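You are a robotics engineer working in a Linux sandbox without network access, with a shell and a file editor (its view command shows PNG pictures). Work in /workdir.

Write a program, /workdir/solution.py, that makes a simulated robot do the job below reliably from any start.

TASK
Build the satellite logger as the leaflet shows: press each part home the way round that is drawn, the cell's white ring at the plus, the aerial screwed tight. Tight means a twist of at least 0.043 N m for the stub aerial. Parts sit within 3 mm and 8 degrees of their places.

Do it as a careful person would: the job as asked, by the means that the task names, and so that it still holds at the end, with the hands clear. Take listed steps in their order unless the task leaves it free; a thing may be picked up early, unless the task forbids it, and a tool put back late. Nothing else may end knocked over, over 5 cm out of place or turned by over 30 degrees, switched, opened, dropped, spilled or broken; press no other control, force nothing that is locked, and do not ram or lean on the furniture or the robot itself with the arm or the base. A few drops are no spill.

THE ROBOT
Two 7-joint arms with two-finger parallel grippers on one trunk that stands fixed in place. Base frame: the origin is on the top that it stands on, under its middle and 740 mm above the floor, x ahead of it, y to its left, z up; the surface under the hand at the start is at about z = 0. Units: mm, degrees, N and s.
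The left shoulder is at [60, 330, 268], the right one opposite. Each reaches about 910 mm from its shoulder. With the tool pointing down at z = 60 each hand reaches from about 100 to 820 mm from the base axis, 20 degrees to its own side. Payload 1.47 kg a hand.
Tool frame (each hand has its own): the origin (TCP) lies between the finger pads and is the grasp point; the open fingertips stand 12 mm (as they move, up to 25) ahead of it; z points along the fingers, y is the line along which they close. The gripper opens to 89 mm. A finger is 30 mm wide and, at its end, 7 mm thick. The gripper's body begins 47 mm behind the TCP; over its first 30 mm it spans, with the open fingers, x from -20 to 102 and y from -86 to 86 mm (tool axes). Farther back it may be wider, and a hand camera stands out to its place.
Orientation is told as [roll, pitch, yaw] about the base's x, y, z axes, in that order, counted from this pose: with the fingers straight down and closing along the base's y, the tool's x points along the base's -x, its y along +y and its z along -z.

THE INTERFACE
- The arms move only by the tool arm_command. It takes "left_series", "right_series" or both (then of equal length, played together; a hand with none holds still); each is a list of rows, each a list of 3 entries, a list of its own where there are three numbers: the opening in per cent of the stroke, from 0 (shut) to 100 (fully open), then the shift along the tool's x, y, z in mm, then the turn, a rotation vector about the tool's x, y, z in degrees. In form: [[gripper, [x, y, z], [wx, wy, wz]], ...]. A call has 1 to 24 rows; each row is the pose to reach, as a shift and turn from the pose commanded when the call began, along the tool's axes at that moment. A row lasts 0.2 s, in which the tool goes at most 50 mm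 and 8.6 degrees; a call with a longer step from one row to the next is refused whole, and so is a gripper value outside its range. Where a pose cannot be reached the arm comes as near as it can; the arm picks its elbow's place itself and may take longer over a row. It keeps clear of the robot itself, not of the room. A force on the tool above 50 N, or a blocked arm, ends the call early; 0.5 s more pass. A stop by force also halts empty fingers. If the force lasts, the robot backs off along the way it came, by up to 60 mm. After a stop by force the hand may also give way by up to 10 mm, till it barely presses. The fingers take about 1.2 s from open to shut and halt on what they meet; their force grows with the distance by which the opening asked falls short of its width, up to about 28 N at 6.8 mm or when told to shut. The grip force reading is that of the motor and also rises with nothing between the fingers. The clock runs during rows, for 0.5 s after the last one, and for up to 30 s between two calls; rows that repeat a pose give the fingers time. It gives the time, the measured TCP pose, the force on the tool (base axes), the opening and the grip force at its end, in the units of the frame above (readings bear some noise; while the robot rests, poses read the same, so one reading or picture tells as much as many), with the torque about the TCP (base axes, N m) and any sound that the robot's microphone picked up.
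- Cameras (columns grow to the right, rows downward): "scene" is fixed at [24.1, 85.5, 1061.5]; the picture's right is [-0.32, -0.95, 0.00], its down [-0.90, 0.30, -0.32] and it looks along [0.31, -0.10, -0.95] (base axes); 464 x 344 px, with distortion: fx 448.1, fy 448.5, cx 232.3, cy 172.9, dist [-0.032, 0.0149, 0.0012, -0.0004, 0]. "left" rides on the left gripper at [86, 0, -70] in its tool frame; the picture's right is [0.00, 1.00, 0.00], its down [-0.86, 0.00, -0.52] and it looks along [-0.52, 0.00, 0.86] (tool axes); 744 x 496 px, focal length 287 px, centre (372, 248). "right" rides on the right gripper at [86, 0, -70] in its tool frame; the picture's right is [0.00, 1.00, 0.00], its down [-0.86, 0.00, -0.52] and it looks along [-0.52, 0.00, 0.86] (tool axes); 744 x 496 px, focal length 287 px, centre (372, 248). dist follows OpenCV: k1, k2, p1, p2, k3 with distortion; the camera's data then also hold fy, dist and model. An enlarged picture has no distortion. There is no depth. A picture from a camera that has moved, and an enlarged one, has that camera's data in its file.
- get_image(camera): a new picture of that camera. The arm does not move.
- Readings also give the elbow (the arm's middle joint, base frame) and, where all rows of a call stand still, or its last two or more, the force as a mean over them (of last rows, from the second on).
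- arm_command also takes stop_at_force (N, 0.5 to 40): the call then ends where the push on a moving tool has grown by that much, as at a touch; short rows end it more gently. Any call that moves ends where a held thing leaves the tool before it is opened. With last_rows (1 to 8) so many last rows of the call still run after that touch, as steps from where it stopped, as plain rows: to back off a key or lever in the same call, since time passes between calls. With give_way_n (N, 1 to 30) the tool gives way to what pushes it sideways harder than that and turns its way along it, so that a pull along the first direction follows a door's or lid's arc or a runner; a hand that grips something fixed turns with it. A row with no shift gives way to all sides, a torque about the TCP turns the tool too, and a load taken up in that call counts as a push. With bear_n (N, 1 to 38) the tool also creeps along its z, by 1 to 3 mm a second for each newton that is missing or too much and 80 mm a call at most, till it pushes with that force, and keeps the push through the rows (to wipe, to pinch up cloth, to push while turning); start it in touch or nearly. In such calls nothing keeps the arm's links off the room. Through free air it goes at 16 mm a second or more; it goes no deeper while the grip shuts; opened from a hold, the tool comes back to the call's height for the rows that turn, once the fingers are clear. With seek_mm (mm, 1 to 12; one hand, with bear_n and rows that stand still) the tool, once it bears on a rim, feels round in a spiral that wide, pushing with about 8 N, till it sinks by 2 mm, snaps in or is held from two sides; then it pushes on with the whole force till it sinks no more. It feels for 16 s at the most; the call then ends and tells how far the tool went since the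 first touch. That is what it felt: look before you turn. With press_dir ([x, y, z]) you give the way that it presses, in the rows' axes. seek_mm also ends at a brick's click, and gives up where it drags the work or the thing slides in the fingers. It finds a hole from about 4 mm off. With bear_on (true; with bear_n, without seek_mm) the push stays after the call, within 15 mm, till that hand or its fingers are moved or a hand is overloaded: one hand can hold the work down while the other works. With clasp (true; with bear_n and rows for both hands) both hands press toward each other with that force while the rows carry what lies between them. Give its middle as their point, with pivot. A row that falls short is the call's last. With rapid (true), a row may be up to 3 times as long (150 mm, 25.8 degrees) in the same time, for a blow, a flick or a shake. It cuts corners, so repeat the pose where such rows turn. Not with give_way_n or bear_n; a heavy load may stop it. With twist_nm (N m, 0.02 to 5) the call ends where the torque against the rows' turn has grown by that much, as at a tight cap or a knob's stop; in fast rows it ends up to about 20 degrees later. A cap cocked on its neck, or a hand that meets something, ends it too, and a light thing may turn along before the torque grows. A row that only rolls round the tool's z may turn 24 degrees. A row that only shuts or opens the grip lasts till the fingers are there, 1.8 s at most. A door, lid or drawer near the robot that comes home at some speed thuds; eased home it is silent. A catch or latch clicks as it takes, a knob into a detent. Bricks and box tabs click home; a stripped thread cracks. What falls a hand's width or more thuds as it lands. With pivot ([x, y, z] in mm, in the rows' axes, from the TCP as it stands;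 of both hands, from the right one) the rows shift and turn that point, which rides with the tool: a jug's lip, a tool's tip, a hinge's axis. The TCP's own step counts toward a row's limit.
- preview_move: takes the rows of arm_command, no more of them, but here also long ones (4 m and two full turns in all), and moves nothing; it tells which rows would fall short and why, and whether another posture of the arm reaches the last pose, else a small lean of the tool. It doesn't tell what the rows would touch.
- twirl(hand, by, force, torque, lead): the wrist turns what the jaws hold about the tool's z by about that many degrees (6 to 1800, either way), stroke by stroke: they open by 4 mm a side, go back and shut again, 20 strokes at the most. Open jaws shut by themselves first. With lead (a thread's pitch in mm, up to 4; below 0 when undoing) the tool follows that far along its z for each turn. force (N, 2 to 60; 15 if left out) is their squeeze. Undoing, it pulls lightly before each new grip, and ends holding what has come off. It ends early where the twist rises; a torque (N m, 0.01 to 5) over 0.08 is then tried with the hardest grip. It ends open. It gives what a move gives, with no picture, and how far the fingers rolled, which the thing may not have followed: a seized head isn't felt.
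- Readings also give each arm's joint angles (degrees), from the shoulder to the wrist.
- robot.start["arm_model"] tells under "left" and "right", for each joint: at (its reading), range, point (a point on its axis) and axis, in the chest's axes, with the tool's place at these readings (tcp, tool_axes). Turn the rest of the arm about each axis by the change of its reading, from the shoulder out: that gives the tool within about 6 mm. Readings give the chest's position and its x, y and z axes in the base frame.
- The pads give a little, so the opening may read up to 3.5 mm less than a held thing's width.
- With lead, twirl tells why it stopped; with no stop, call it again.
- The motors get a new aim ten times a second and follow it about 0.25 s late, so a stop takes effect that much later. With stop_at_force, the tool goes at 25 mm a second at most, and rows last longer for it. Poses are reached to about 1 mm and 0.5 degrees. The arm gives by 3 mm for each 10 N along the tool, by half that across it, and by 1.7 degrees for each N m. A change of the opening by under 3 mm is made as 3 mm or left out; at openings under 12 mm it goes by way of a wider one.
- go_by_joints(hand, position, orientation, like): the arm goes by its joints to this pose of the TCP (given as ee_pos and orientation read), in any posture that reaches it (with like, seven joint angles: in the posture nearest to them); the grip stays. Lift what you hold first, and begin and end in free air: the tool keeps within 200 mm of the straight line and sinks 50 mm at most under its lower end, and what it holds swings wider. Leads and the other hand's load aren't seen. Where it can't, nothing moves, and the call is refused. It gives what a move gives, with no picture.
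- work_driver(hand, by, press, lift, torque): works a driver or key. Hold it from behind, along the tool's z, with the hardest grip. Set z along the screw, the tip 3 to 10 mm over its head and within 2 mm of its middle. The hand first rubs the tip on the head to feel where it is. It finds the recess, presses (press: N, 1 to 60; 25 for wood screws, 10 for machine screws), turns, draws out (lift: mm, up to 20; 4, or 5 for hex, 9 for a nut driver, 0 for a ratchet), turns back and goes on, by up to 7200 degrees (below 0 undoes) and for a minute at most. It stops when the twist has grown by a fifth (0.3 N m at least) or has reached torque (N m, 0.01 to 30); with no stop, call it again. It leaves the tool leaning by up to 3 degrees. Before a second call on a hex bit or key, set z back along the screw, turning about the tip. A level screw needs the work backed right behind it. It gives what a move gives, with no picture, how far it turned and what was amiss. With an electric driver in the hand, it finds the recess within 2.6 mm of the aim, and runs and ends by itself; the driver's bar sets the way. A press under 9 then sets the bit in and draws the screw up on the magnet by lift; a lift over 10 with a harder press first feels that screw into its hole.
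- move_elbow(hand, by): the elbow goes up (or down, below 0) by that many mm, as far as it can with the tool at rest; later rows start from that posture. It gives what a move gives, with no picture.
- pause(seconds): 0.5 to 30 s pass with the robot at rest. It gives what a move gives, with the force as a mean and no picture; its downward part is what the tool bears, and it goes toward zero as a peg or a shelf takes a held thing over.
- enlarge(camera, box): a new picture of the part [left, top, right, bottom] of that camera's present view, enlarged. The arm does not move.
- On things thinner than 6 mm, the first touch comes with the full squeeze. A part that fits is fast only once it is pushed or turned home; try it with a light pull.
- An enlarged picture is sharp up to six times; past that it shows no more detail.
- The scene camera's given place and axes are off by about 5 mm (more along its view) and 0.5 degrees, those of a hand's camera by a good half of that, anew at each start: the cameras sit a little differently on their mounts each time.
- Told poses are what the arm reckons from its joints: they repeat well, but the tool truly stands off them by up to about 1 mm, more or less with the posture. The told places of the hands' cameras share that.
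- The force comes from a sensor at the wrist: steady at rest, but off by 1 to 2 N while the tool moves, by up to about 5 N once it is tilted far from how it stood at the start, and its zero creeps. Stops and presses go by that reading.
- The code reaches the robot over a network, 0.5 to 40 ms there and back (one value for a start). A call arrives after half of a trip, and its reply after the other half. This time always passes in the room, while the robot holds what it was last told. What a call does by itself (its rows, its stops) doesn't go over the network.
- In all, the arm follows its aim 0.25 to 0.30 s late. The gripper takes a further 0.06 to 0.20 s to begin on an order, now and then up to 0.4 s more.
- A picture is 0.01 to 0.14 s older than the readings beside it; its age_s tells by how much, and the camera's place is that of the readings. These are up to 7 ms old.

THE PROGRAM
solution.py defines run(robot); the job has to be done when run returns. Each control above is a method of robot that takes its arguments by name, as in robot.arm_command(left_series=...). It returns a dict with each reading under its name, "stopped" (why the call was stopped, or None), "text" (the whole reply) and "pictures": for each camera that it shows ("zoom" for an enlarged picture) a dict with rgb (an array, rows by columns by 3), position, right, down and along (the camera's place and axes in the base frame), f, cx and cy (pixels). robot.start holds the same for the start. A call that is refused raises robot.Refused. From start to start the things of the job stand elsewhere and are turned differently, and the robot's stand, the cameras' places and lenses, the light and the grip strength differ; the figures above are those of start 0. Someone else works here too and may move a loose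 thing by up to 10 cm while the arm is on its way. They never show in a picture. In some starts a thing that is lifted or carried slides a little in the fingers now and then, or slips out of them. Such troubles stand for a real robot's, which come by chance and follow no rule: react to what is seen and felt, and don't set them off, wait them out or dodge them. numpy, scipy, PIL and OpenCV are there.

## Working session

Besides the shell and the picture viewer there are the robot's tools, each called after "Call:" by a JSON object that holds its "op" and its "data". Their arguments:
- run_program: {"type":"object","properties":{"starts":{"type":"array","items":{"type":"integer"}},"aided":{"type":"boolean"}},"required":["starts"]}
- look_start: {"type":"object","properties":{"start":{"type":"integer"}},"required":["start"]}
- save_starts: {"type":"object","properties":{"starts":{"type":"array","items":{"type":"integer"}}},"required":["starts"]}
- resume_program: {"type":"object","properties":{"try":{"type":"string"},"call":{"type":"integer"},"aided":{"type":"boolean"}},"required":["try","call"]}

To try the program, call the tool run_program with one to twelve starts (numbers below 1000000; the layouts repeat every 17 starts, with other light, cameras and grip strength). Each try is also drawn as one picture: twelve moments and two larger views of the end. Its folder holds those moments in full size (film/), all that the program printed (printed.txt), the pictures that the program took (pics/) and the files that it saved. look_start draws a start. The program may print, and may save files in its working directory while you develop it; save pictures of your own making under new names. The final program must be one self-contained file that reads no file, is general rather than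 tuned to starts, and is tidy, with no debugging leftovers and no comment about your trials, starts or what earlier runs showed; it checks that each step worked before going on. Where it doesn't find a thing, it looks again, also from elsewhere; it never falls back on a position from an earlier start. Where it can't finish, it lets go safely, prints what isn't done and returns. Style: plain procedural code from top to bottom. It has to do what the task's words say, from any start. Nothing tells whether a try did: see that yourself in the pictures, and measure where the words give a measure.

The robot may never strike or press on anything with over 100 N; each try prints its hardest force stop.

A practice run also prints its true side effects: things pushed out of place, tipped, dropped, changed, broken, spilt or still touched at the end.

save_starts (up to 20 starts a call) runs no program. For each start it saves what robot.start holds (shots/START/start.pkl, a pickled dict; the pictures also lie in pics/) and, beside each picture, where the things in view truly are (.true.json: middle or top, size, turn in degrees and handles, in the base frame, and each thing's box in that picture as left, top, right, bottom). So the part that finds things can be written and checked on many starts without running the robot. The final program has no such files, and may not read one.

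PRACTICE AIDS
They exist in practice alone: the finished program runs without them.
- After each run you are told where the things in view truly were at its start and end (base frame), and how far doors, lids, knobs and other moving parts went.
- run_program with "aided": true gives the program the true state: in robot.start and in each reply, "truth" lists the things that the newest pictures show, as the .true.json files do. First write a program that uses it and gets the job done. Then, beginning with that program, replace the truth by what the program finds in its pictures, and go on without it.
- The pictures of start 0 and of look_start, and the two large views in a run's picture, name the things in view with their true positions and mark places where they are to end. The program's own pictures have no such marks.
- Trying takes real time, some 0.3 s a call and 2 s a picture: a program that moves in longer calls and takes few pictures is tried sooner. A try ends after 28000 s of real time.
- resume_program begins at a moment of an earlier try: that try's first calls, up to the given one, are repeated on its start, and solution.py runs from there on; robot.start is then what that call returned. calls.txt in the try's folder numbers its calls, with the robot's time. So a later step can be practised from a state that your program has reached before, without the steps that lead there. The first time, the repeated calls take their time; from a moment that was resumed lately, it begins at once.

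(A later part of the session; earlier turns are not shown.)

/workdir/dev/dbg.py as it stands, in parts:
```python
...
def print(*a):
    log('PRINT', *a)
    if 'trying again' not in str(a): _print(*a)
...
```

```bash
cd /workdir; cat dev/find.py dev/models.py
```

```text
# ---------------------------------------------------------------- finding the parts

def over_floor(view, image, area, height):
    """What an image of the view shows at a height above the table, the mat or the carrier, cell by cell."""
    return sum((W.floor[area] == level) * from_above(view, image, area, level + height) for level in (0, MAT_TOP, BOARD_TOP))


def assembly(carrier=CARRIER_FITTINGS):
    """A model of the carrier and the parts that sit on it, as pairs of model and pose."""
    return [(model, W.carrier @ T) for model, T in [(carrier, np.eye(4))] + W.seated]


def contrast(view):
    """Image of how much each pixel stands out from those around it; what stands on the carrier does not count."""
    change = view.balanced.astype(np.float32) - cv2.medianBlur(view.balanced, 55)
    image = ((np.maximum(np.abs(change).max(-1), 3 * (change[..., 0] - change[..., 2])) - 15) / 25).clip(0, 1)
    for model, T in assembly():
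        image[silhouette(model, T, view, 1.5)] = 0
    return image


def cue(part, view, area):
    """Map of how much the view stands out in the part's colours; for the knob, of its dark top in a bright ring."""
    colours = set(part.colours) - {"black", "slate", "glass", "olive", "metal", "gold"}
    coloured = np.max([likeness(view, colour) for colour in colours], axis=0).clip(0.25)
    found = over_floor(view, contrast(view) * coloured, area, 7)
    if part.name == "knob":
        grey = over_floor(view, view.rgb[..., 1].astype(np.float32), area, 16)
        ring = cv2.circle(np.zeros((15, 15), np.uint8), (7, 7), 7, 1)
        found += grown((cv2.erode(grown(grey, 1), ring) - grown(grey, 3)).clip(0, 30), 4) / 10
    return found


def blended(map_of):
    """One map out of those that map_of(view, area) makes of the wide views; the nearest view counts most."""
    area, total, weight = window(W.mat[:3, 3], 620), 0, 1e-9
    for view in W.views:
        seen = over_floor(view, 1 - silhouette(*view.blockers[0], view, 3).astype(np.float32), area, 7) > 0.99
        nearness = seen * (400 / np.linalg.norm(GRID[area] - view.pose[:3, 3], axis=-1)) ** 8
        total, weight = total + nearness * map_of(view, area), weight + nearness
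    result = np.zeros(CELLS, np.float32)
    result[area] = total / weight * (weight > 1e-2)
    return cv2.GaussianBlur(result * ((W.fixed <= MAT_TOP) | (W.floor > MAT_TOP)), (0, 0), 5)


def spots(merit):
    """The places on the floor where a map has its peaks, each with its merit, the best first."""
    peaks = (merit == grown(merit, 12)) & (merit > 0.05) & (GRID[..., 0] > 0)
    found = zip(GRID[peaks] + W.floor[peaks][:, None] * UP, merit[peaks])
    return sorted((spot for spot in found if not emptied(spot[0])), key=lambda spot: -spot[1])


def rotations(part, step):
    """Orientations in which a part may lie, about step degrees apart."""
    slants = np.arange(0, 181, 1.5 * step)
    tilts = [turn("y", slant) for slant in slants]
    if not part.round:
        tilts += [turn(axis, sign * slant) for axis, sign in (("y", -1), ("x", 1), ("x", -1)) for slant in slants[1:-1]]
    return [turn("z", yaw) @ R for R in tilts for yaw in range(0, 1 if part.round and abs(R[2, 2]) > 0.99 else 360, step)]


def forms(part, step):
    """The models that the part may show as, each with its orientations."""
    turns = rotations(part, step)
    return [(part, turns)] + [(model, [R for R in turns if abs(angle_between(R[2], UP) - slant) < 1])
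                              for model, slant in GUISES if model.name == part.name]


def colour_share(model, T, views):
    """How much (-1 to 1) of what the views should show of the model has its colours."""
    area = np.mean([sum(areas.sum() for _, _, areas in visible_faces(model, T, view)) for view in views])
    return agreement(model, [T], views)[0] / max(area, 1)


def footing(place, radius, lifts):
    """The lowest floor near a place, and the heights over it that lie by these lifts over any floor there."""
    floors = np.unique(W.floor[window(place, radius)])
    return np.r_[place[:2], floors[0]], np.add.outer(floors - floors[0], lifts).ravel()


def rough_fits(part, place, merit):
    """How well the part fits into the wide views near a place, and where; the knob is too small and plain for that."""
    views = nearest_views(W.views, place + 10 * UP, 3)
    if part.name == "knob":
        yield merit, place + part.middle
    for model, turns in forms(part, 30) if len(views) > 1 and part.name != "knob" else ():
        T = search(model.rough, views, *footing(place, 14, (0, 6)), turns, 2, min(0.7 * part.size, 26))[0][1]
        T = polish(model.rough, T, views, (2, 2, 2, 10, 10, 10), 4)
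        T, share = refine(model.rough, T, views, (3, 2.5, 2), (2, 2, 2, 6, 6, 6))
        yield share + (colour_share(model.rough, T, views) + merit) / 4, apply(T, part.middle)


def sightings(part, on_carrier):
    """The places, on the carrier or off it, where the wide views show something like the part, the likeliest first."""
    hints, places = [hint for hint in spots(blended(partial(cue, part))) if (hint[0][2] > MAT_TOP) == on_carrier], []
    found = [entry for hint in hints[:6 if on_carrier else 16] for entry in rough_fits(part, *hint)]
    for view in W.views:
        view.maps.clear()
    for _, place in sorted(found, key=lambda entry: -entry[0]):
        if not emptied(place) and not mounted(place) and all(np.linalg.norm(place - earlier) > 15 for earlier in places):
            places.append(place)
    return places


def emptied(place):
    """Whether a part has been taken from the place since the wide views were made."""
    return any(np.linalg.norm((place - middle)[:2]) < 14 for middle in W.taken)


def mounted(place):
    """Whether the place lies within or right under a part that is already in its seat."""
    return any((np.abs(apply(np.linalg.inv(W.carrier @ seat), point) - part.grip.middle) < part.grip.half.clip(6)).all()
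               for part, seat in W.seated for point in (place, place + 7 * UP))


def difference(part, A, B):
    """How far (mm) the part's corners lie apart in two poses, at the most; a round part is taken by its axis."""
    points = np.outer(part.hull[:, 2], UP) if part.round else part.hull
    return np.linalg.norm(apply(A, points) - apply(B, points), axis=1).max()


def fit(part, views, place, radius):
    """The model and pose of the part near a place that explain the views best, and how well its edges and colours show."""
    results, blockers = [], assembly() if W.floor[window(place, radius)].max() > MAT_TOP else []
    for model, turns in forms(part, 15):
        picks = []
        for _, T in search(model.rough, views, *footing(place, radius, (0, 5, 10)), turns, 1.6, radius):
            if len(picks) < 8 and all(difference(part, T, pick) > 9 for pick in picks):
                picks.append(T)
        for T in picks:
            T = polish(model.rough, T, views, (1.5, 1.5, 2, 8, 8, 6))
            for reaches in ((2, 2, 1.5, 1.2), (1.2, 1, 0.7, 0.6)):
                T, share = refine(model, T, views, reaches, (2, 2, 2, 6, 6, 6), blockers=blockers)
            results.append((model, T, share, colour_share(model, T, views)))
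    model, T, share, colours = max(results, key=lambda result: sum(result[2:]))
    return model, T, share + colours / 8


def mistaken(part, middle, evidence, views):
    """Whether another of the parts that are still loose explains clearly better what the views show at a place."""
    for name in {name for name, _, _ in STEPS[len(W.seated):]} - {part.name}:
        rival, P, rivals_evidence = fit(PARTS[name], views, middle, 14)
        log('  rival', name, rivals_evidence, apply(P, rival.middle) - middle)
        if rivals_evidence > evidence + 0.08 and np.linalg.norm(apply(P, rival.middle) - middle) < 16:
            return True
    return False


def inspect(part, place, radius, doubt):
    """Look closely at a place and map it; the part's pose if it lies there."""
    views = look_closely(np.r_[place[:2], W.floor[cells(place)] + 10], 50)
    fits = [fit(part, views, place, radius)]
    if fits[0][2] < 0.7:
        fits.append(fit(part, views, place, radius + 13))
    W.guise, P, evidence = max(fits, key=lambda result: result[2])
    middle = apply(P, part.middle)
    log('inspect', part.name, place, middle, 'evidence', evidence, 'tilt', angle_between(P[:3, 2], UP))
    if evidence < 0.58 - doubt or mounted(middle) or (evidence < 0.7 and mistaken(part, middle, evidence, views)):
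        return None
    W.taken.append(middle)
    under, floor = window(middle, 14), W.floor[cells(middle)]
    W.loose[under] = 0
    map_low_things(views, window(place, 45), 2, [(part, P)])
    if apply(P, part.hull)[:, 2].min() > floor + 1.5:  # it hides the nest that it sits in
        W.loose[under] = np.maximum(W.loose[under], floor + 0.5)
    if part.name == "aerial" and P[2, 2] > 0.9:
        stamp(W.loose, CUP, shifted(P, 2 * UP))
    return P


def newcomers(part):
    """The places where something in the part's colours has turned up since the work on it began."""
    merit = (W.contrast - grown(W.contrast_before, 3)).clip(0) * (0.3 + blended(partial(cue, part)) / (W.contrast + 0.05))
    return [place for place, strength in spots(merit) if strength > 0.25]


def fresh_first(places):
    """Ranked places, with those that have been looked at before moved back."""
    looks = [sum(np.linalg.norm((place - earlier)[:2]) < 15 for earlier, _ in W.looks) for place in places]
    return [places[index] for index in np.argsort(np.arange(len(places)) + 3.5 * np.array(looks))]


def places_to_look(part, last_seen):
    """Where the part was last or seems to be, then what new surveys suggest; each with its radius and the doubt allowed."""
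    near = np.clip(0.6 * part.size, 12, 26)
    yield from product(sightings(part, False)[:4], [near], [0]) if last_seen is None else [(last_seen, 32, 0.01)]
    for count, doubt in ((2, 0.02), (3, 0.035), (6, 0.05)):
        survey()
        yield from product(fresh_first(newcomers(part))[:count], [near + 5], [doubt])
        yield from product(fresh_first(sightings(part, False))[:2 * count - 1], [near], [doubt])
        yield from product(fresh_first(sightings(part, True))[:count], [near], [doubt])


def find(part, last_seen):
    """The part's pose; places that no hand gets to see are passed over."""
    for place, radius, doubt in places_to_look(part, last_seen):
        with suppress(Trouble):
            P = inspect(part, place, radius, doubt)
            if P is not None:
                return P
    raise Lost(f"the {part.name} is nowhere to be seen")


# ---------------------------------------------------------------- the kit

MAT_SIZE = (280, 780)
MAT_TOP = 8.0
BOARD_TOP = 31.5
SOCKET_TOP = 9.1
# module: its place on the carrier, the size of its circuit board and the size of its socket
MODULES = {"receiver": (-30, 23, 28, 34, 23.8, 9.4), "controller": (-82, 25, 21, 52, 9.4, 44.2),
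           "radio": (66, 7, 22, 32, 9.4, 26.4), "sensor": (20, 13, 17.8, 22, 16.2, 9.4),
           "display": (-22, -39, 35.3, 33.4, 28.9, 9.4), "memory": (-82, -43, 24, 30, 21.3, 9.4),
           "charger": (82, -45, 19.7, 24.3, 18.7, 9.4), "encoder": (32, -41, 22, 30, 9.4, 21.3)}


def carrier_solids():
    """The carrier board with its sockets and their printed frames, the aerial's post and the cell's holder."""
    solids = [box("navy", 0, 0, 250, 158, -1.6, -0.03, "olive")]
    for x, y, width, depth, socket_width, socket_depth in MODULES.values():
        width, depth = np.ceil([width, depth]) + 1.7
        solids.append(box("white", x, y, socket_width, socket_depth, 0, SOCKET_TOP))
        for s in (-0.5, 0.5):
            solids += [box("silk", x + s * width, y, 0.7, depth, -0.03, 0.03),
                       box("silk", x, y + s * depth, width, 0.7, -0.03, 0.03)]
    solids += [box("green", x, 65, 19.5, 12.7, 0, SOCKET_TOP) for x in (-112, -66)]
    solids += [box("gold", 104, 21, 9.8, 9.8, 0, 7), rod("gold", 104, 21, 6.4, 7, 13.5), box("grey", 42, 59, 72.6, 25, 0, 2.5)]
    for s in (-1, 1):
        solids.append(box("grey", 42 + 35.4 * s, 59, 1.8, 25, 2.5, 19))
        solids += [box("grey", 42 + 26.2 * s, 59 + y, 16.6, 1.5, 2.5, 14.7) for y in (-11.7, 11.7)]
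    return solids


def module_solids(name, colour, fittings, thickness=1.6):
    _, _, width, depth, socket_width, socket_depth = MODULES[name]
    return [box(colour, 0, 0, width, depth, 0, thickness, colour if colour == "cream" else "olive"),
            box("black", 0, 0, socket_width - 4.2, socket_depth - 4.2, -8.3, 0)] + fittings


def part_solids():
    return {
        "terminal": [box("green", 0, 0, 16.9, 12.8, 0, 12.9), box("green", 0, 0, 15.1, 8, -7.5, 0),
                     *[rod("metal", x, 1.55, 3.9, 12.9, 13) for x in (-5.1, 0, 5.1)],
                     *[box("slate", x, -6.45, 3.3, 0.1, 2.85, 7.7) for x in (-5.1, 0, 5.1)]],
        "cell": [rod("purple", 0, 0, 18.4, -32.2, 24.5), rod("cream", 0, 0, 18.4, 24.5, 31.8)],
        "receiver": module_solids("receiver", "cream", [box("cream", 0, 2, 22, 22, 4, 8, "black", taper=0.82)]),
        "controller": module_solids("controller", "teal", [
            box("metal", 0, 24.1, 8.2, 6.7, 1.1, 4), rod("black", 0, -1.7, 7, 1.1, 2)], 1.1),
        "radio": module_solids("radio", "red", [box("metal", 0, 4.5, 16, 18, 1.6, 4.5, "red")]),
        "sensor": module_solids("sensor", "brown", [
            box("gold", 7.6, 5.2, 2.4, 10, 1.6, 1.7), box("gold", -7.6, -4.6, 2.4, 10, 1.6, 1.7),
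            box("gold", 3.2, 7.7, 3.4, 3.4, 1.6, 1.7), box("gold", -3.4, 9.3, 3, 1.5, 1.6, 1.7),
            box("gold", -3, -4.3, 1.5, 3, 1.6, 1.7)]),
        "display": module_solids("display", "blue", [
            box("glass", 0, -0.6, 34.2, 23.5, 0.9, 2.7), box("olive", 0.3, -14, 12.5, 3.4, 0.9, 1.5)], 0.9),
        "memory": module_solids("memory", "purple", [
            box("metal", 0, 5, 15, 15, 1.6, 3.6, "purple"), box("black", 0, -7, 6, 3.5, 1.6, 2.8),
            box("black", 0, 13.7, 11, 2.4, 1.6, 2.8)]),
        "charger": module_solids("charger", "teal", [
            box("metal", 0, -9.2, 6.6, 5.7, 1.6, 4.2), box("black", 4.3, 4.7, 3.6, 5, 1.6, 3)]),
        "encoder": module_solids("encoder", "yellow", [
            box("metal", 0, 0, 12, 13, 1.6, 7.6), rod("metal", 0, 0, 9.5, 7.6, 11), rod("metal", 0, 0, 6, 11, 23),
            box("black", 0, 10.5, 13, 4.8, 1.6, 5.5)]),
        "knob": [rod("mirror", 0, 0, 15.5, 0, 15.9), rod("slate", 0, 0, 13.6, 15.9, 16)],
        "aerial": [rod("gold", 0, 0, 12.4, 0, 9.2), rod("rubber", 0, 0, 12.2, 9.2, 28),
                   rod("rubber", 0, 0, 12, 27, 54, taper=0.66)]}


def gripper_solids(opening):
    """The pads, the backs of the fingers, and then the rest of the hand, in the tool's frame."""
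    tip, gap = fingertip(opening), opening / 2
    return ([box("black", 0, s * (gap + 3.5), 31, 7, tip - 39, tip) for s in (-1, 1)]
            + [box("black", 0, s * (gap + 10), 16, 6, tip - 39, tip - 6) for s in (-1, 1)]
            + [box("black", 0, s * (gap + 19), 32, 30, -60, tip - 35) for s in (-1, 1)]
            + [box("black", 4, 0, 54, max(110, opening + 104), -82, -36), box("black", -8, 0, 104, 110, -150, -80),
               box("black", 92, 0, 40, 34, -110, -78), box("black", 94, 0, 22, 34, -78, -64)])


def fingertip(opening):
    """How far the fingertips stand ahead of the TCP."""
    return np.sqrt(55 ** 2 - (opening / 2 - 8.9) ** 2) - 29.4


MAT = build([box("mat", 0, 0, *MAT_SIZE, 0, MAT_TOP)], 5)
LABEL = build([box("yellow", -127.5, -329, 14, 85, MAT_TOP - 0.1, MAT_TOP)], 20)
CARRIER = build(carrier_solids(), 1.2)
CARRIER_ROUGH = build([solid for solid in carrier_solids() if solid.colour != "silk"], 2.5)
CARRIER_FITTINGS = build(CARRIER_ROUGH.solids[1:], 20)
CARRIER_FOOT = build([box("black", 0, 0, 266, 172, -BOARD_TOP, -8)], 20)


def make_part(name, solids, held_by=0):
    """A part's model; it is gripped by one of its solids."""
    part = build(solids, 0.7)
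    part.name, part.rough, part.grip, part.round = name, build(solids, 1.2), solids[held_by], solids[0].sides > 4
    low, high = part.hull.min(0), part.hull.max(0)
    part.size, part.bounds = (high - low).max(), SimpleNamespace(middle=(low + high) / 2, half=(high - low) / 2)
    part.middle = np.average([solid.middle for solid in solids], axis=0, weights=[solid.half.prod() for solid in solids])
    return part


PARTS = {name: make_part(name, solids, int(name == "aerial")) for name, solids in part_solids().items()}
CUP = build([rod("black", 0, 0, 26.3, 0, 7.3)], 5)
# Other looks of a part, each with the tilt at which it has it: the knob mirrors the bright ceiling with whatever faces up.
GUISES = [(make_part("aerial", PARTS["aerial"].solids + CUP.solids), 0),
          (make_part("knob", [rod("mirror", 0, 0, 15.5, 0, 15.9, "metal"), PARTS["knob"].solids[1]]), 90),
          (make_part("knob", [rod("metal", 0, 0, 15.5, 0, 15.9, "mirror"), rod("hole", 0, 0, 7.6, -0.1, 0)]), 180)]
# The leaflet's steps: the part, its seat on the carrier, and how far it goes in from its first touch.
STEPS = ([("terminal", frame([x, 65, 9.8]), 7) for x in (-112, -66)]
         + [("cell", frame([42, 59, 12], turn("y", 90)), 10)]
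         + [(name, frame([*MODULES[name][:2], 10.6]), 6.8) for name in MODULES]
         + [("knob", frame([*MODULES["encoder"][:2], 22.2]), 9.5), ("aerial", frame([104, 21, 7]), 7.5)])
```

```bash
cd /workdir; cp solution.py tmp/final_v2.py; rm -rf dev_bak_049; cp -r dev dev_bak_049; python3 -c "import ast;ast.parse(open('solution.py').read())"; grep -c "log(" solution.py; python3 -c "print([(s,s%17) for s in range(2006,2030)])"
```

```text
3
[(2006, 0), (2007, 1), (2008, 2), (2009, 3), (2010, 4), (2011, 5), (2012, 6), (2013, 7), (2014, 8), (2015, 9), (2016, 10), (2017, 11), (2018, 12), (2019, 13), (2020, 14), (2021, 15), (2022, 16), (2023, 0), (2024, 1), (2025, 2), (2026, 3), (2027, 4), (2028, 5), (2029, 6)]
```

Call:
{"op": "run_program", "data": {"starts": [2012,2013,2014,2015,2016,2017]}}

```text
start 2012: the program ran to its end; ended at 1863 s after 1142 calls; force stops 0; side effects: none; picture: runs/049_start2012/film.png
truly, at the start (base frame, mm): carrier board middle [308.0, 32.0, 29.0], turned -90.0 degrees; logger controller middle [260.0, 401.0, 14.0], turned 131.0 degrees; logger display middle [253.0, 277.0, 18.0], turned -90.0 degrees; satellite receiver middle [167.0, 161.0, 8.0], turned -18.0 degrees; motion sensor middle [333.0, 207.0, 18.0], turned -90.0 degrees; memory module middle [202.0, 352.0, 14.0], turned -89.0 degrees; radio module middle [389.0, 312.0, 15.0], turned 101.0 degrees; charging module middle [64.0, -187.0, 6.0], turned -148.0 degrees; menu encoder middle [274.0, -150.0, 19.0], turned 154.0 degrees; screw terminal middle [449.0, 53.0, 15.0], turned 104.0 degrees; screw terminal middle [157.0, -220.0, 7.0], turned 139.0 degrees; menu knob middle [124.0, -129.0, 8.0], turned -26.0 degrees; stub aerial middle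 [323.0, -283.0, 36.0], turned -90.0 degrees; logger cell middle [417.0, -240.0, 17.0], turned -147.0 degrees; leaflet middle [599.0, -23.0, 133.0], turned -90.0 degrees; logger work board middle [338.0, 32.0, 9.0], turned -90.0 degrees
truly, at the end (base frame, mm): carrier board middle [308.0, 32.0, 29.0], turned -90.0 degrees; logger controller middle [335.0, 114.0, 40.0], turned -90.0 degrees; logger display middle [270.0, 54.0, 39.0], turned -90.0 degrees; satellite receiver middle [332.0, 62.0, 42.0], turned -91.0 degrees; motion sensor middle [322.0, 12.0, 39.0], turned -91.0 degrees; memory module middle [266.0, 114.0, 40.0], turned -90.0 degrees; radio module middle [316.0, -34.0, 40.0], turned -91.0 degrees; charging module middle [264.0, -50.0, 40.0], turned -90.0 degrees; menu encoder middle [268.0, -1.0, 49.0], turned -90.0 degrees; screw terminal middle [374.0, 144.0, 44.0], turned -90.0 degrees; screw terminal middle [374.0, 98.0, 44.0], turned -90.0 degrees; menu knob middle [268.0, -1.0, 62.0], turned 36.0 degrees; stub aerial middle [330.0, -72.0, 66.0], turned -149.0 degrees; logger cell middle [368.0, -10.0, 44.0], turned -90.0 degrees; logger work board middle [338.0, 32.0, 9.0], turned -90.0 degrees; leaflet middle [599.0, -23.0, 133.0], turned -90.0 degrees

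start 2013: the program ran to its end; ended at 1767 s after 1095 calls; force stops 0; side effects: none; picture: runs/049_start2013/film.png
truly, at the start (base frame, mm): carrier board middle [308.0, -168.0, 29.0], turned -90.0 degrees; logger controller middle [87.0, 147.0, 6.0], turned -121.0 degrees; logger display middle [253.0, 77.0, 18.0], turned -90.0 degrees; satellite receiver middle [229.0, 169.0, 16.0], turned 60.0 degrees; motion sensor middle [333.0, 7.0, 18.0], turned -90.0 degrees; memory module middle [379.0, 90.0, 14.0], turned -136.0 degrees; radio module middle [352.0, 199.0, 15.0], turned 99.0 degrees; charging module middle [286.0, -546.0, 14.0], turned -56.0 degrees; menu encoder middle [328.0, -516.0, 16.0], turned 136.0 degrees; screw terminal middle [444.0, -248.0, 15.0], turned 171.0 degrees; stub aerial middle [323.0, -483.0, 36.0], turned -90.0 degrees; logger cell middle [425.0, -450.0, 17.0], turned 112.0 degrees; leaflet middle [602.0, -115.0, 133.0], turned -89.0 degrees; logger work board middle [338.0, -168.0, 9.0], turned -90.0 degrees; blue work t-shirt middle [351.0, -677.0, 44.0], its own corners (two of the hem, then the upper outer ends) [[342.0, -583.0, 3.0], [370.0, -688.0, 2.0], [221.0, -596.0, 12.0], [410.0, -608.0, 1.0]], the middle of its top edge [318.0, -787.0, 5.0], 12% lying open
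truly, at the end (base frame, mm): carrier board middle [308.0, -168.0, 29.0], turned -90.0 degrees; logger controller middle [335.0, -86.0, 40.0], turned -90.0 degrees; logger display middle [270.0, -146.0, 39.0], turned -90.0 degrees; satellite receiver middle [332.0, -138.0, 42.0], turned -90.0 degrees; motion sensor middle [322.0, -188.0, 39.0], turned -90.0 degrees; memory module middle [266.0, -86.0, 40.0], turned -90.0 degrees; radio module middle [316.0, -234.0, 40.0], turned -89.0 degrees; charging module middle [264.0, -250.0, 40.0], turned -90.0 degrees; menu encoder middle [268.0, -200.0, 49.0], turned -90.0 degrees; screw terminal middle [374.0, -102.0, 44.0], turned -90.0 degrees; screw terminal middle [374.0, -56.0, 44.0], turned -90.0 degrees; menu knob middle [268.0, -200.0, 62.0], turned -101.0 degrees; stub aerial middle [330.0, -272.0, 66.0], turned -60.0 degrees; logger cell middle [368.0, -210.0, 44.0], turned -90.0 degrees; logger work board middle [338.0, -168.0, 9.0], turned -90.0 degrees; leaflet middle [602.0, -115.0, 133.0], turned -89.0 degrees

start 2014: the program ran to its end; ended at 1643 s after 899 calls; force stops 0; side effects: none; picture: runs/049_start2014/film.png
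truly, at the start (base frame, mm): carrier board middle [258.0, 82.0, 29.0], turned -90.0 degrees; logger controller middle [73.0, 153.0, 6.0], turned 173.0 degrees; logger display middle [203.0, 327.0, 18.0], turned -90.0 degrees; satellite receiver middle [238.0, 386.0, 16.0], turned 178.0 degrees; motion sensor middle [283.0, 257.0, 18.0], turned -90.0 degrees; memory module middle [96.0, 440.0, 6.0], turned 70.0 degrees; radio module middle [303.0, 439.0, 15.0], turned 5.0 degrees; menu encoder middle [254.0, -148.0, 16.0], turned 17.0 degrees; screw terminal middle [399.0, 120.0, 15.0], turned 107.0 degrees; menu knob middle [157.0, -116.0, 16.0], turned -153.0 degrees; stub aerial middle [273.0, -233.0, 36.0], turned -90.0 degrees; logger cell middle [334.0, -191.0, 19.0], turned -109.0 degrees; leaflet middle [542.0, 99.0, 133.0], turned -90.0 degrees; logger work board middle [288.0, 82.0, 9.0], turned -90.0 degrees
truly, at the end (base frame, mm): carrier board middle [258.0, 82.0, 29.0], turned -90.0 degrees; logger controller middle [285.0, 164.0, 40.0], turned -90.0 degrees; logger display middle [220.0, 104.0, 39.0], turned -89.0 degrees; satellite receiver middle [282.0, 112.0, 42.0], turned -90.0 degrees; motion sensor middle [272.0, 62.0, 39.0], turned -89.0 degrees; memory module middle [431.0, 175.0, 6.0], turned -88.0 degrees; radio module middle [266.0, 16.0, 40.0], turned -90.0 degrees; charging module middle [143.0, -257.0, 6.0], turned -105.0 degrees; menu encoder middle [255.0, -148.0, 16.0], turned 17.0 degrees; screw terminal middle [324.0, 194.0, 44.0], turned -90.0 degrees; screw terminal middle [324.0, 148.0, 44.0], turned -90.0 degrees; menu knob middle [157.0, -116.0, 16.0], turned -153.0 degrees; stub aerial middle [273.0, -233.0, 36.0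], turned -90.0 degrees; logger cell middle [318.0, 40.0, 44.0], turned -90.0 degrees; leaflet middle [542.0, 99.0, 133.0], turned -90.0 degrees; logger work board middle [288.0, 82.0, 9.0], turned -90.0 degrees
memory: the arm did not get through; trying again
memory: no way to grip it; trying again
memory: no way to grip it; trying again
memory: no way to grip it; trying again
memory: no way to grip it; trying again
memory: no way to grip it; trying again
memory: no way to grip it; trying again
memory: no way to grip it; trying again
memory: no way to grip it; trying again
memory: no way to grip it; trying again
memory: no way to grip it; trying again
memory: no way to grip it; trying again
memory: no way to grip it; trying again
memory: no way to grip it; trying again
memory: no way to grip it; trying again
memory: no way to grip it; trying again
Stopped: all attempts at the memory failed. Not done: memory, charger, encoder, knob, aerial

start 2015: the program ran to its end; ended at 2049 s after 1230 calls; force stops 0; side effects: none; picture: runs/049_start2015/film.png
truly, at the start (base frame, mm): carrier board middle [308.0, -68.0, 29.0], turned -90.0 degrees; logger controller middle [148.0, 27.0, 6.0], turned 72.0 degrees; logger display middle [253.0, 177.0, 18.0], turned -90.0 degrees; satellite receiver middle [216.0, 280.0, 16.0], turned -178.0 degrees; motion sensor middle [333.0, 107.0, 18.0], turned -90.0 degrees; memory module middle [209.0, 110.0, 14.0], turned -82.0 degrees; radio module middle [167.0, 215.0, 7.0], turned -47.0 degrees; charging module middle [132.0, -155.0, 6.0], turned 41.0 degrees; menu encoder middle [218.0, -269.0, 16.0], turned -67.0 degrees; screw terminal middle [473.0, -78.0, 15.0], turned -20.0 degrees; screw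 terminal middle [245.0, -440.0, 15.0], turned 42.0 degrees; menu knob middle [284.0, -445.0, 16.0], turned 31.0 degrees; stub aerial middle [323.0, -383.0, 36.0], turned -90.0 degrees; logger cell middle [422.0, -359.0, 17.0], turned -126.0 degrees; leaflet middle [601.0, -31.0, 133.0], turned -91.0 degrees; logger work board middle [338.0, -68.0, 9.0], turned -90.0 degrees
truly, at the end (base frame, mm): carrier board middle [308.0, -68.0, 29.0], turned -90.0 degrees; logger controller middle [335.0, 14.0, 40.0], turned -91.0 degrees; logger display middle [270.0, -46.0, 39.0], turned -90.0 degrees; satellite receiver middle [332.0, -38.0, 42.0], turned -90.0 degrees; motion sensor middle [322.0, -88.0, 39.0], turned -90.0 degrees; memory module middle [266.0, 14.0, 40.0], turned -90.0 degrees; radio module middle [316.0, -134.0, 40.0], turned -90.0 degrees; charging module middle [264.0, -150.0, 40.0], turned -90.0 degrees; menu encoder middle [268.0, -100.0, 49.0], turned -90.0 degrees; screw terminal middle [374.0, -2.0, 44.0], turned -90.0 degrees; screw terminal middle [374.0, 44.0, 44.0], turned -90.0 degrees; menu knob middle [268.0, -100.0, 62.0], turned 151.0 degrees; stub aerial middle [330.0, -172.0, 66.0], turned -150.0 degrees; logger cell middle [368.0, -110.0, 44.0], turned -90.0 degrees; logger work board middle [338.0, -68.0, 9.0], turned -90.0 degrees; leaflet middle [601.0, -31.0, 133.0], turned -91.0 degrees
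terminal: it no longer lies where it was; trying again
terminal: it no longer lies where it was; trying again
radio: the hand did not get to its place; trying again
memory: the fingers met something; trying again

start 2016: the program ran to its end; ended at 1771 s after 987 calls; force stops 0; side effects: none; picture: runs/049_start2016/film.png
truly, at the start (base frame, mm): carrier board middle [308.0, -18.0, 29.0], turned -90.0 degrees; logger controller middle [186.0, 229.0, 6.0], turned 20.0 degrees; logger display middle [253.0, 227.0, 18.0], turned -90.0 degrees; motion sensor middle [333.0, 157.0, 18.0], turned -90.0 degrees; radio module middle [302.0, 220.0, 15.0], turned -151.0 degrees; charging module middle [368.0, -243.0, 17.0], turned 171.0 degrees; menu encoder middle [268.0, -437.0, 16.0], turned 2.0 degrees; screw terminal middle [478.0, -140.0, 15.0], turned -49.0 degrees; screw terminal middle [380.0, -302.0, 15.0], turned -114.0 degrees; stub aerial middle [323.0, -333.0, 36.0], turned -90.0 degrees; logger cell middle [417.0, -311.0, 17.0], turned -103.0 degrees; logger work board middle [338.0, -18.0, 9.0], turned -90.0 degrees; leaflet middle [620.0, -32.0, 133.0], turned -88.0 degrees; blue work t-shirt middle [351.0, -527.0, 44.0], its own corners (two of the hem, then the upper outer ends) [[343.0, -433.0, 3.0], [370.0, -538.0, 2.0], [222.0, -446.0, 12.0], [410.0, -458.0, 1.0]], the middle of its top edge [319.0, -637.0, 5.0], 12% lying open
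truly, at the end (base frame, mm): carrier board middle [308.0, -18.0, 29.0], turned -90.0 degrees; logger controller middle [335.0, 64.0, 40.0], turned -90.0 degrees; logger display middle [270.0, 4.0, 39.0], turned -90.0 degrees; satellite receiver middle [332.0, 12.0, 43.0], turned -90.0 degrees; motion sensor middle [322.0, -38.0, 39.0], turned -90.0 degrees; memory module middle [266.0, 64.0, 40.0], turned -91.0 degrees; radio module middle [316.0, -84.0, 40.0], turned -90.0 degrees; charging module middle [264.0, -100.0, 41.0], turned -90.0 degrees; menu encoder middle [268.0, -50.0, 49.0], turned -90.0 degrees; screw terminal middle [374.0, 94.0, 44.0], turned -90.0 degrees; screw terminal middle [374.0, 48.0, 44.0], turned -90.0 degrees; menu knob middle [268.0, -50.0, 62.0], turned 111.0 degrees; stub aerial middle [330.0, -122.0, 66.0], turned -60.0 degrees; logger cell middle [368.0, -60.0, 44.0], turned -90.0 degrees; logger work board middle [338.0, -18.0, 9.0], turned -90.0 degrees; leaflet middle [620.0, -32.0, 133.0], turned -88.0 degrees
terminal: it no longer lies where it was; trying again

start 2017: the program ran to its end; ended at 1718 s after 954 calls; force stops 0; side effects: none; picture: runs/049_start2017/film.png
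truly, at the start (base frame, mm): carrier board middle [317.0, -101.0, 29.0], turned 8.0 degrees; logger controller middle [285.0, 246.0, 14.0], turned 30.0 degrees; logger display middle [253.0, 177.0, 18.0], turned -90.0 degrees; satellite receiver middle [343.0, 281.0, 16.0], turned 53.0 degrees; motion sensor middle [333.0, 107.0, 18.0], turned -90.0 degrees; memory module middle [135.0, -55.0, 6.0], turned 63.0 degrees; radio module middle [282.0, 37.0, 15.0], turned 16.0 degrees; charging module middle [206.0, -335.0, 14.0], turned -30.0 degrees; menu encoder middle [243.0, -267.0, 16.0], turned -12.0 degrees; screw terminal middle [330.0, 27.0, 15.0], turned -30.0 degrees; screw terminal middle [368.0, -474.0, 9.0], turned -176.0 degrees; menu knob middle [285.0, -302.0, 16.0], turned -115.0 degrees; stub aerial middle [323.0, -383.0, 36.0], turned -90.0 degrees; logger cell middle [445.0, -358.0, 17.0], turned 6.0 degrees; leaflet middle [606.0, -55.0, 133.0], turned -88.0 degrees; logger work board middle [338.0, -68.0, 9.0], turned -90.0 degrees
truly, at the end (base frame, mm): carrier board middle [317.0, -101.0, 29.0], turned 8.0 degrees; logger controller middle [232.0, -86.0, 40.0], turned 8.0 degrees; logger display middle [301.0, -142.0, 39.0], turned 8.0 degrees; satellite receiver middle [284.0, -82.0, 43.0], turned 8.0 degrees; motion sensor middle [335.0, -84.0, 39.0], turned 8.0 degrees; memory module middle [242.0, -154.0, 40.0], turned 8.0 degrees; radio module middle [381.0, -84.0, 40.0], turned 8.0 degrees; charging module middle [405.0, -133.0, 40.0], turned 8.0 degrees; menu encoder middle [355.0, -136.0, 49.0], turned 8.0 degrees; screw terminal middle [197.0, -51.0, 44.0], turned 8.0 degrees; screw terminal middle [243.0, -45.0, 44.0],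 turned 8.0 degrees; menu knob middle [355.0, -136.0, 62.0], turned -49.0 degrees; stub aerial middle [417.0, -65.0, 66.0], turned -52.0 degrees; logger cell middle [350.0, -36.0, 44.0], turned 8.0 degrees; leaflet middle [606.0, -55.0, 133.0], turned -88.0 degrees; logger work board middle [338.0, -68.0, 9.0], turned -90.0 degrees
terminal: the fingers met something; trying again
terminal: it no longer lies where it was; trying again
terminal: the fingers met something; trying again
terminal: the arm did not get through; trying again
```

```bash
cd /workdir; ls runs/049_start2014 runs/049_start2014/film; wc -l runs/049_start2014/calls.txt; cat tmp/pic.py; grep -n "go_by_joints" runs/049_start2014/calls.txt | tail -3; tail -5 runs/049_start2014/calls.txt | cut -c1-250
```

```text
runs/049_start2014:
calls.txt
film
film.png
pics
printed.txt
solution.py

runs/049_start2014/film:
00_0s.png
01_30s.png
02_92s.png
03_165s.png
04_256s.png
05_371s.png
06_573s.png
07_801s.png
08_989s.png
09_1162s.png
10_1439s.png
11_1643s.png
897 runs/049_start2014/calls.txt
# tmp/pic.py RUN call call ... : the pictures that a final build took at these calls
import sys,glob,re,cv2,numpy as np
run=sys.argv[1]
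calls=[int(l.split()[0]) for l in open(f'runs/{run}/calls.txt') if re.search('get_image|enlarge',l)]
files=sorted((f for f in glob.glob(f'runs/{run}/pics/*.png') if '/000_' not in f),key=lambda f:int(f.split('/')[-1].split('_')[0]))
assert len(files)==len(calls),(len(files),len(calls))
ims=[]
for c in map(int,sys.argv[2:]):
    im=cv2.resize(cv2.imread(files[calls.index(c)]),(420,280),interpolation=cv2.INTER_AREA); cv2.putText(im,str(c),(5,20),0,0.7,(0,0,255),2); ims.append(im)
ims+=[0*ims[0]]*(-len(ims)%3)
cv2.imwrite('tmp/a.png',np.vstack([np.hstack(ims[i:i+3]) for i in range(0,len(ims),3)]))
888:888 1625.1 s go_by_joints
890:890 1626.5 s go_by_joints
893:893 1630.1 s go_by_joints
893 1630.1 s go_by_joints
894 1630.1 s enlarge
895 1640.6 s arm_command
896 1641.5 s arm_command
897 1643.0 s arm_command
```

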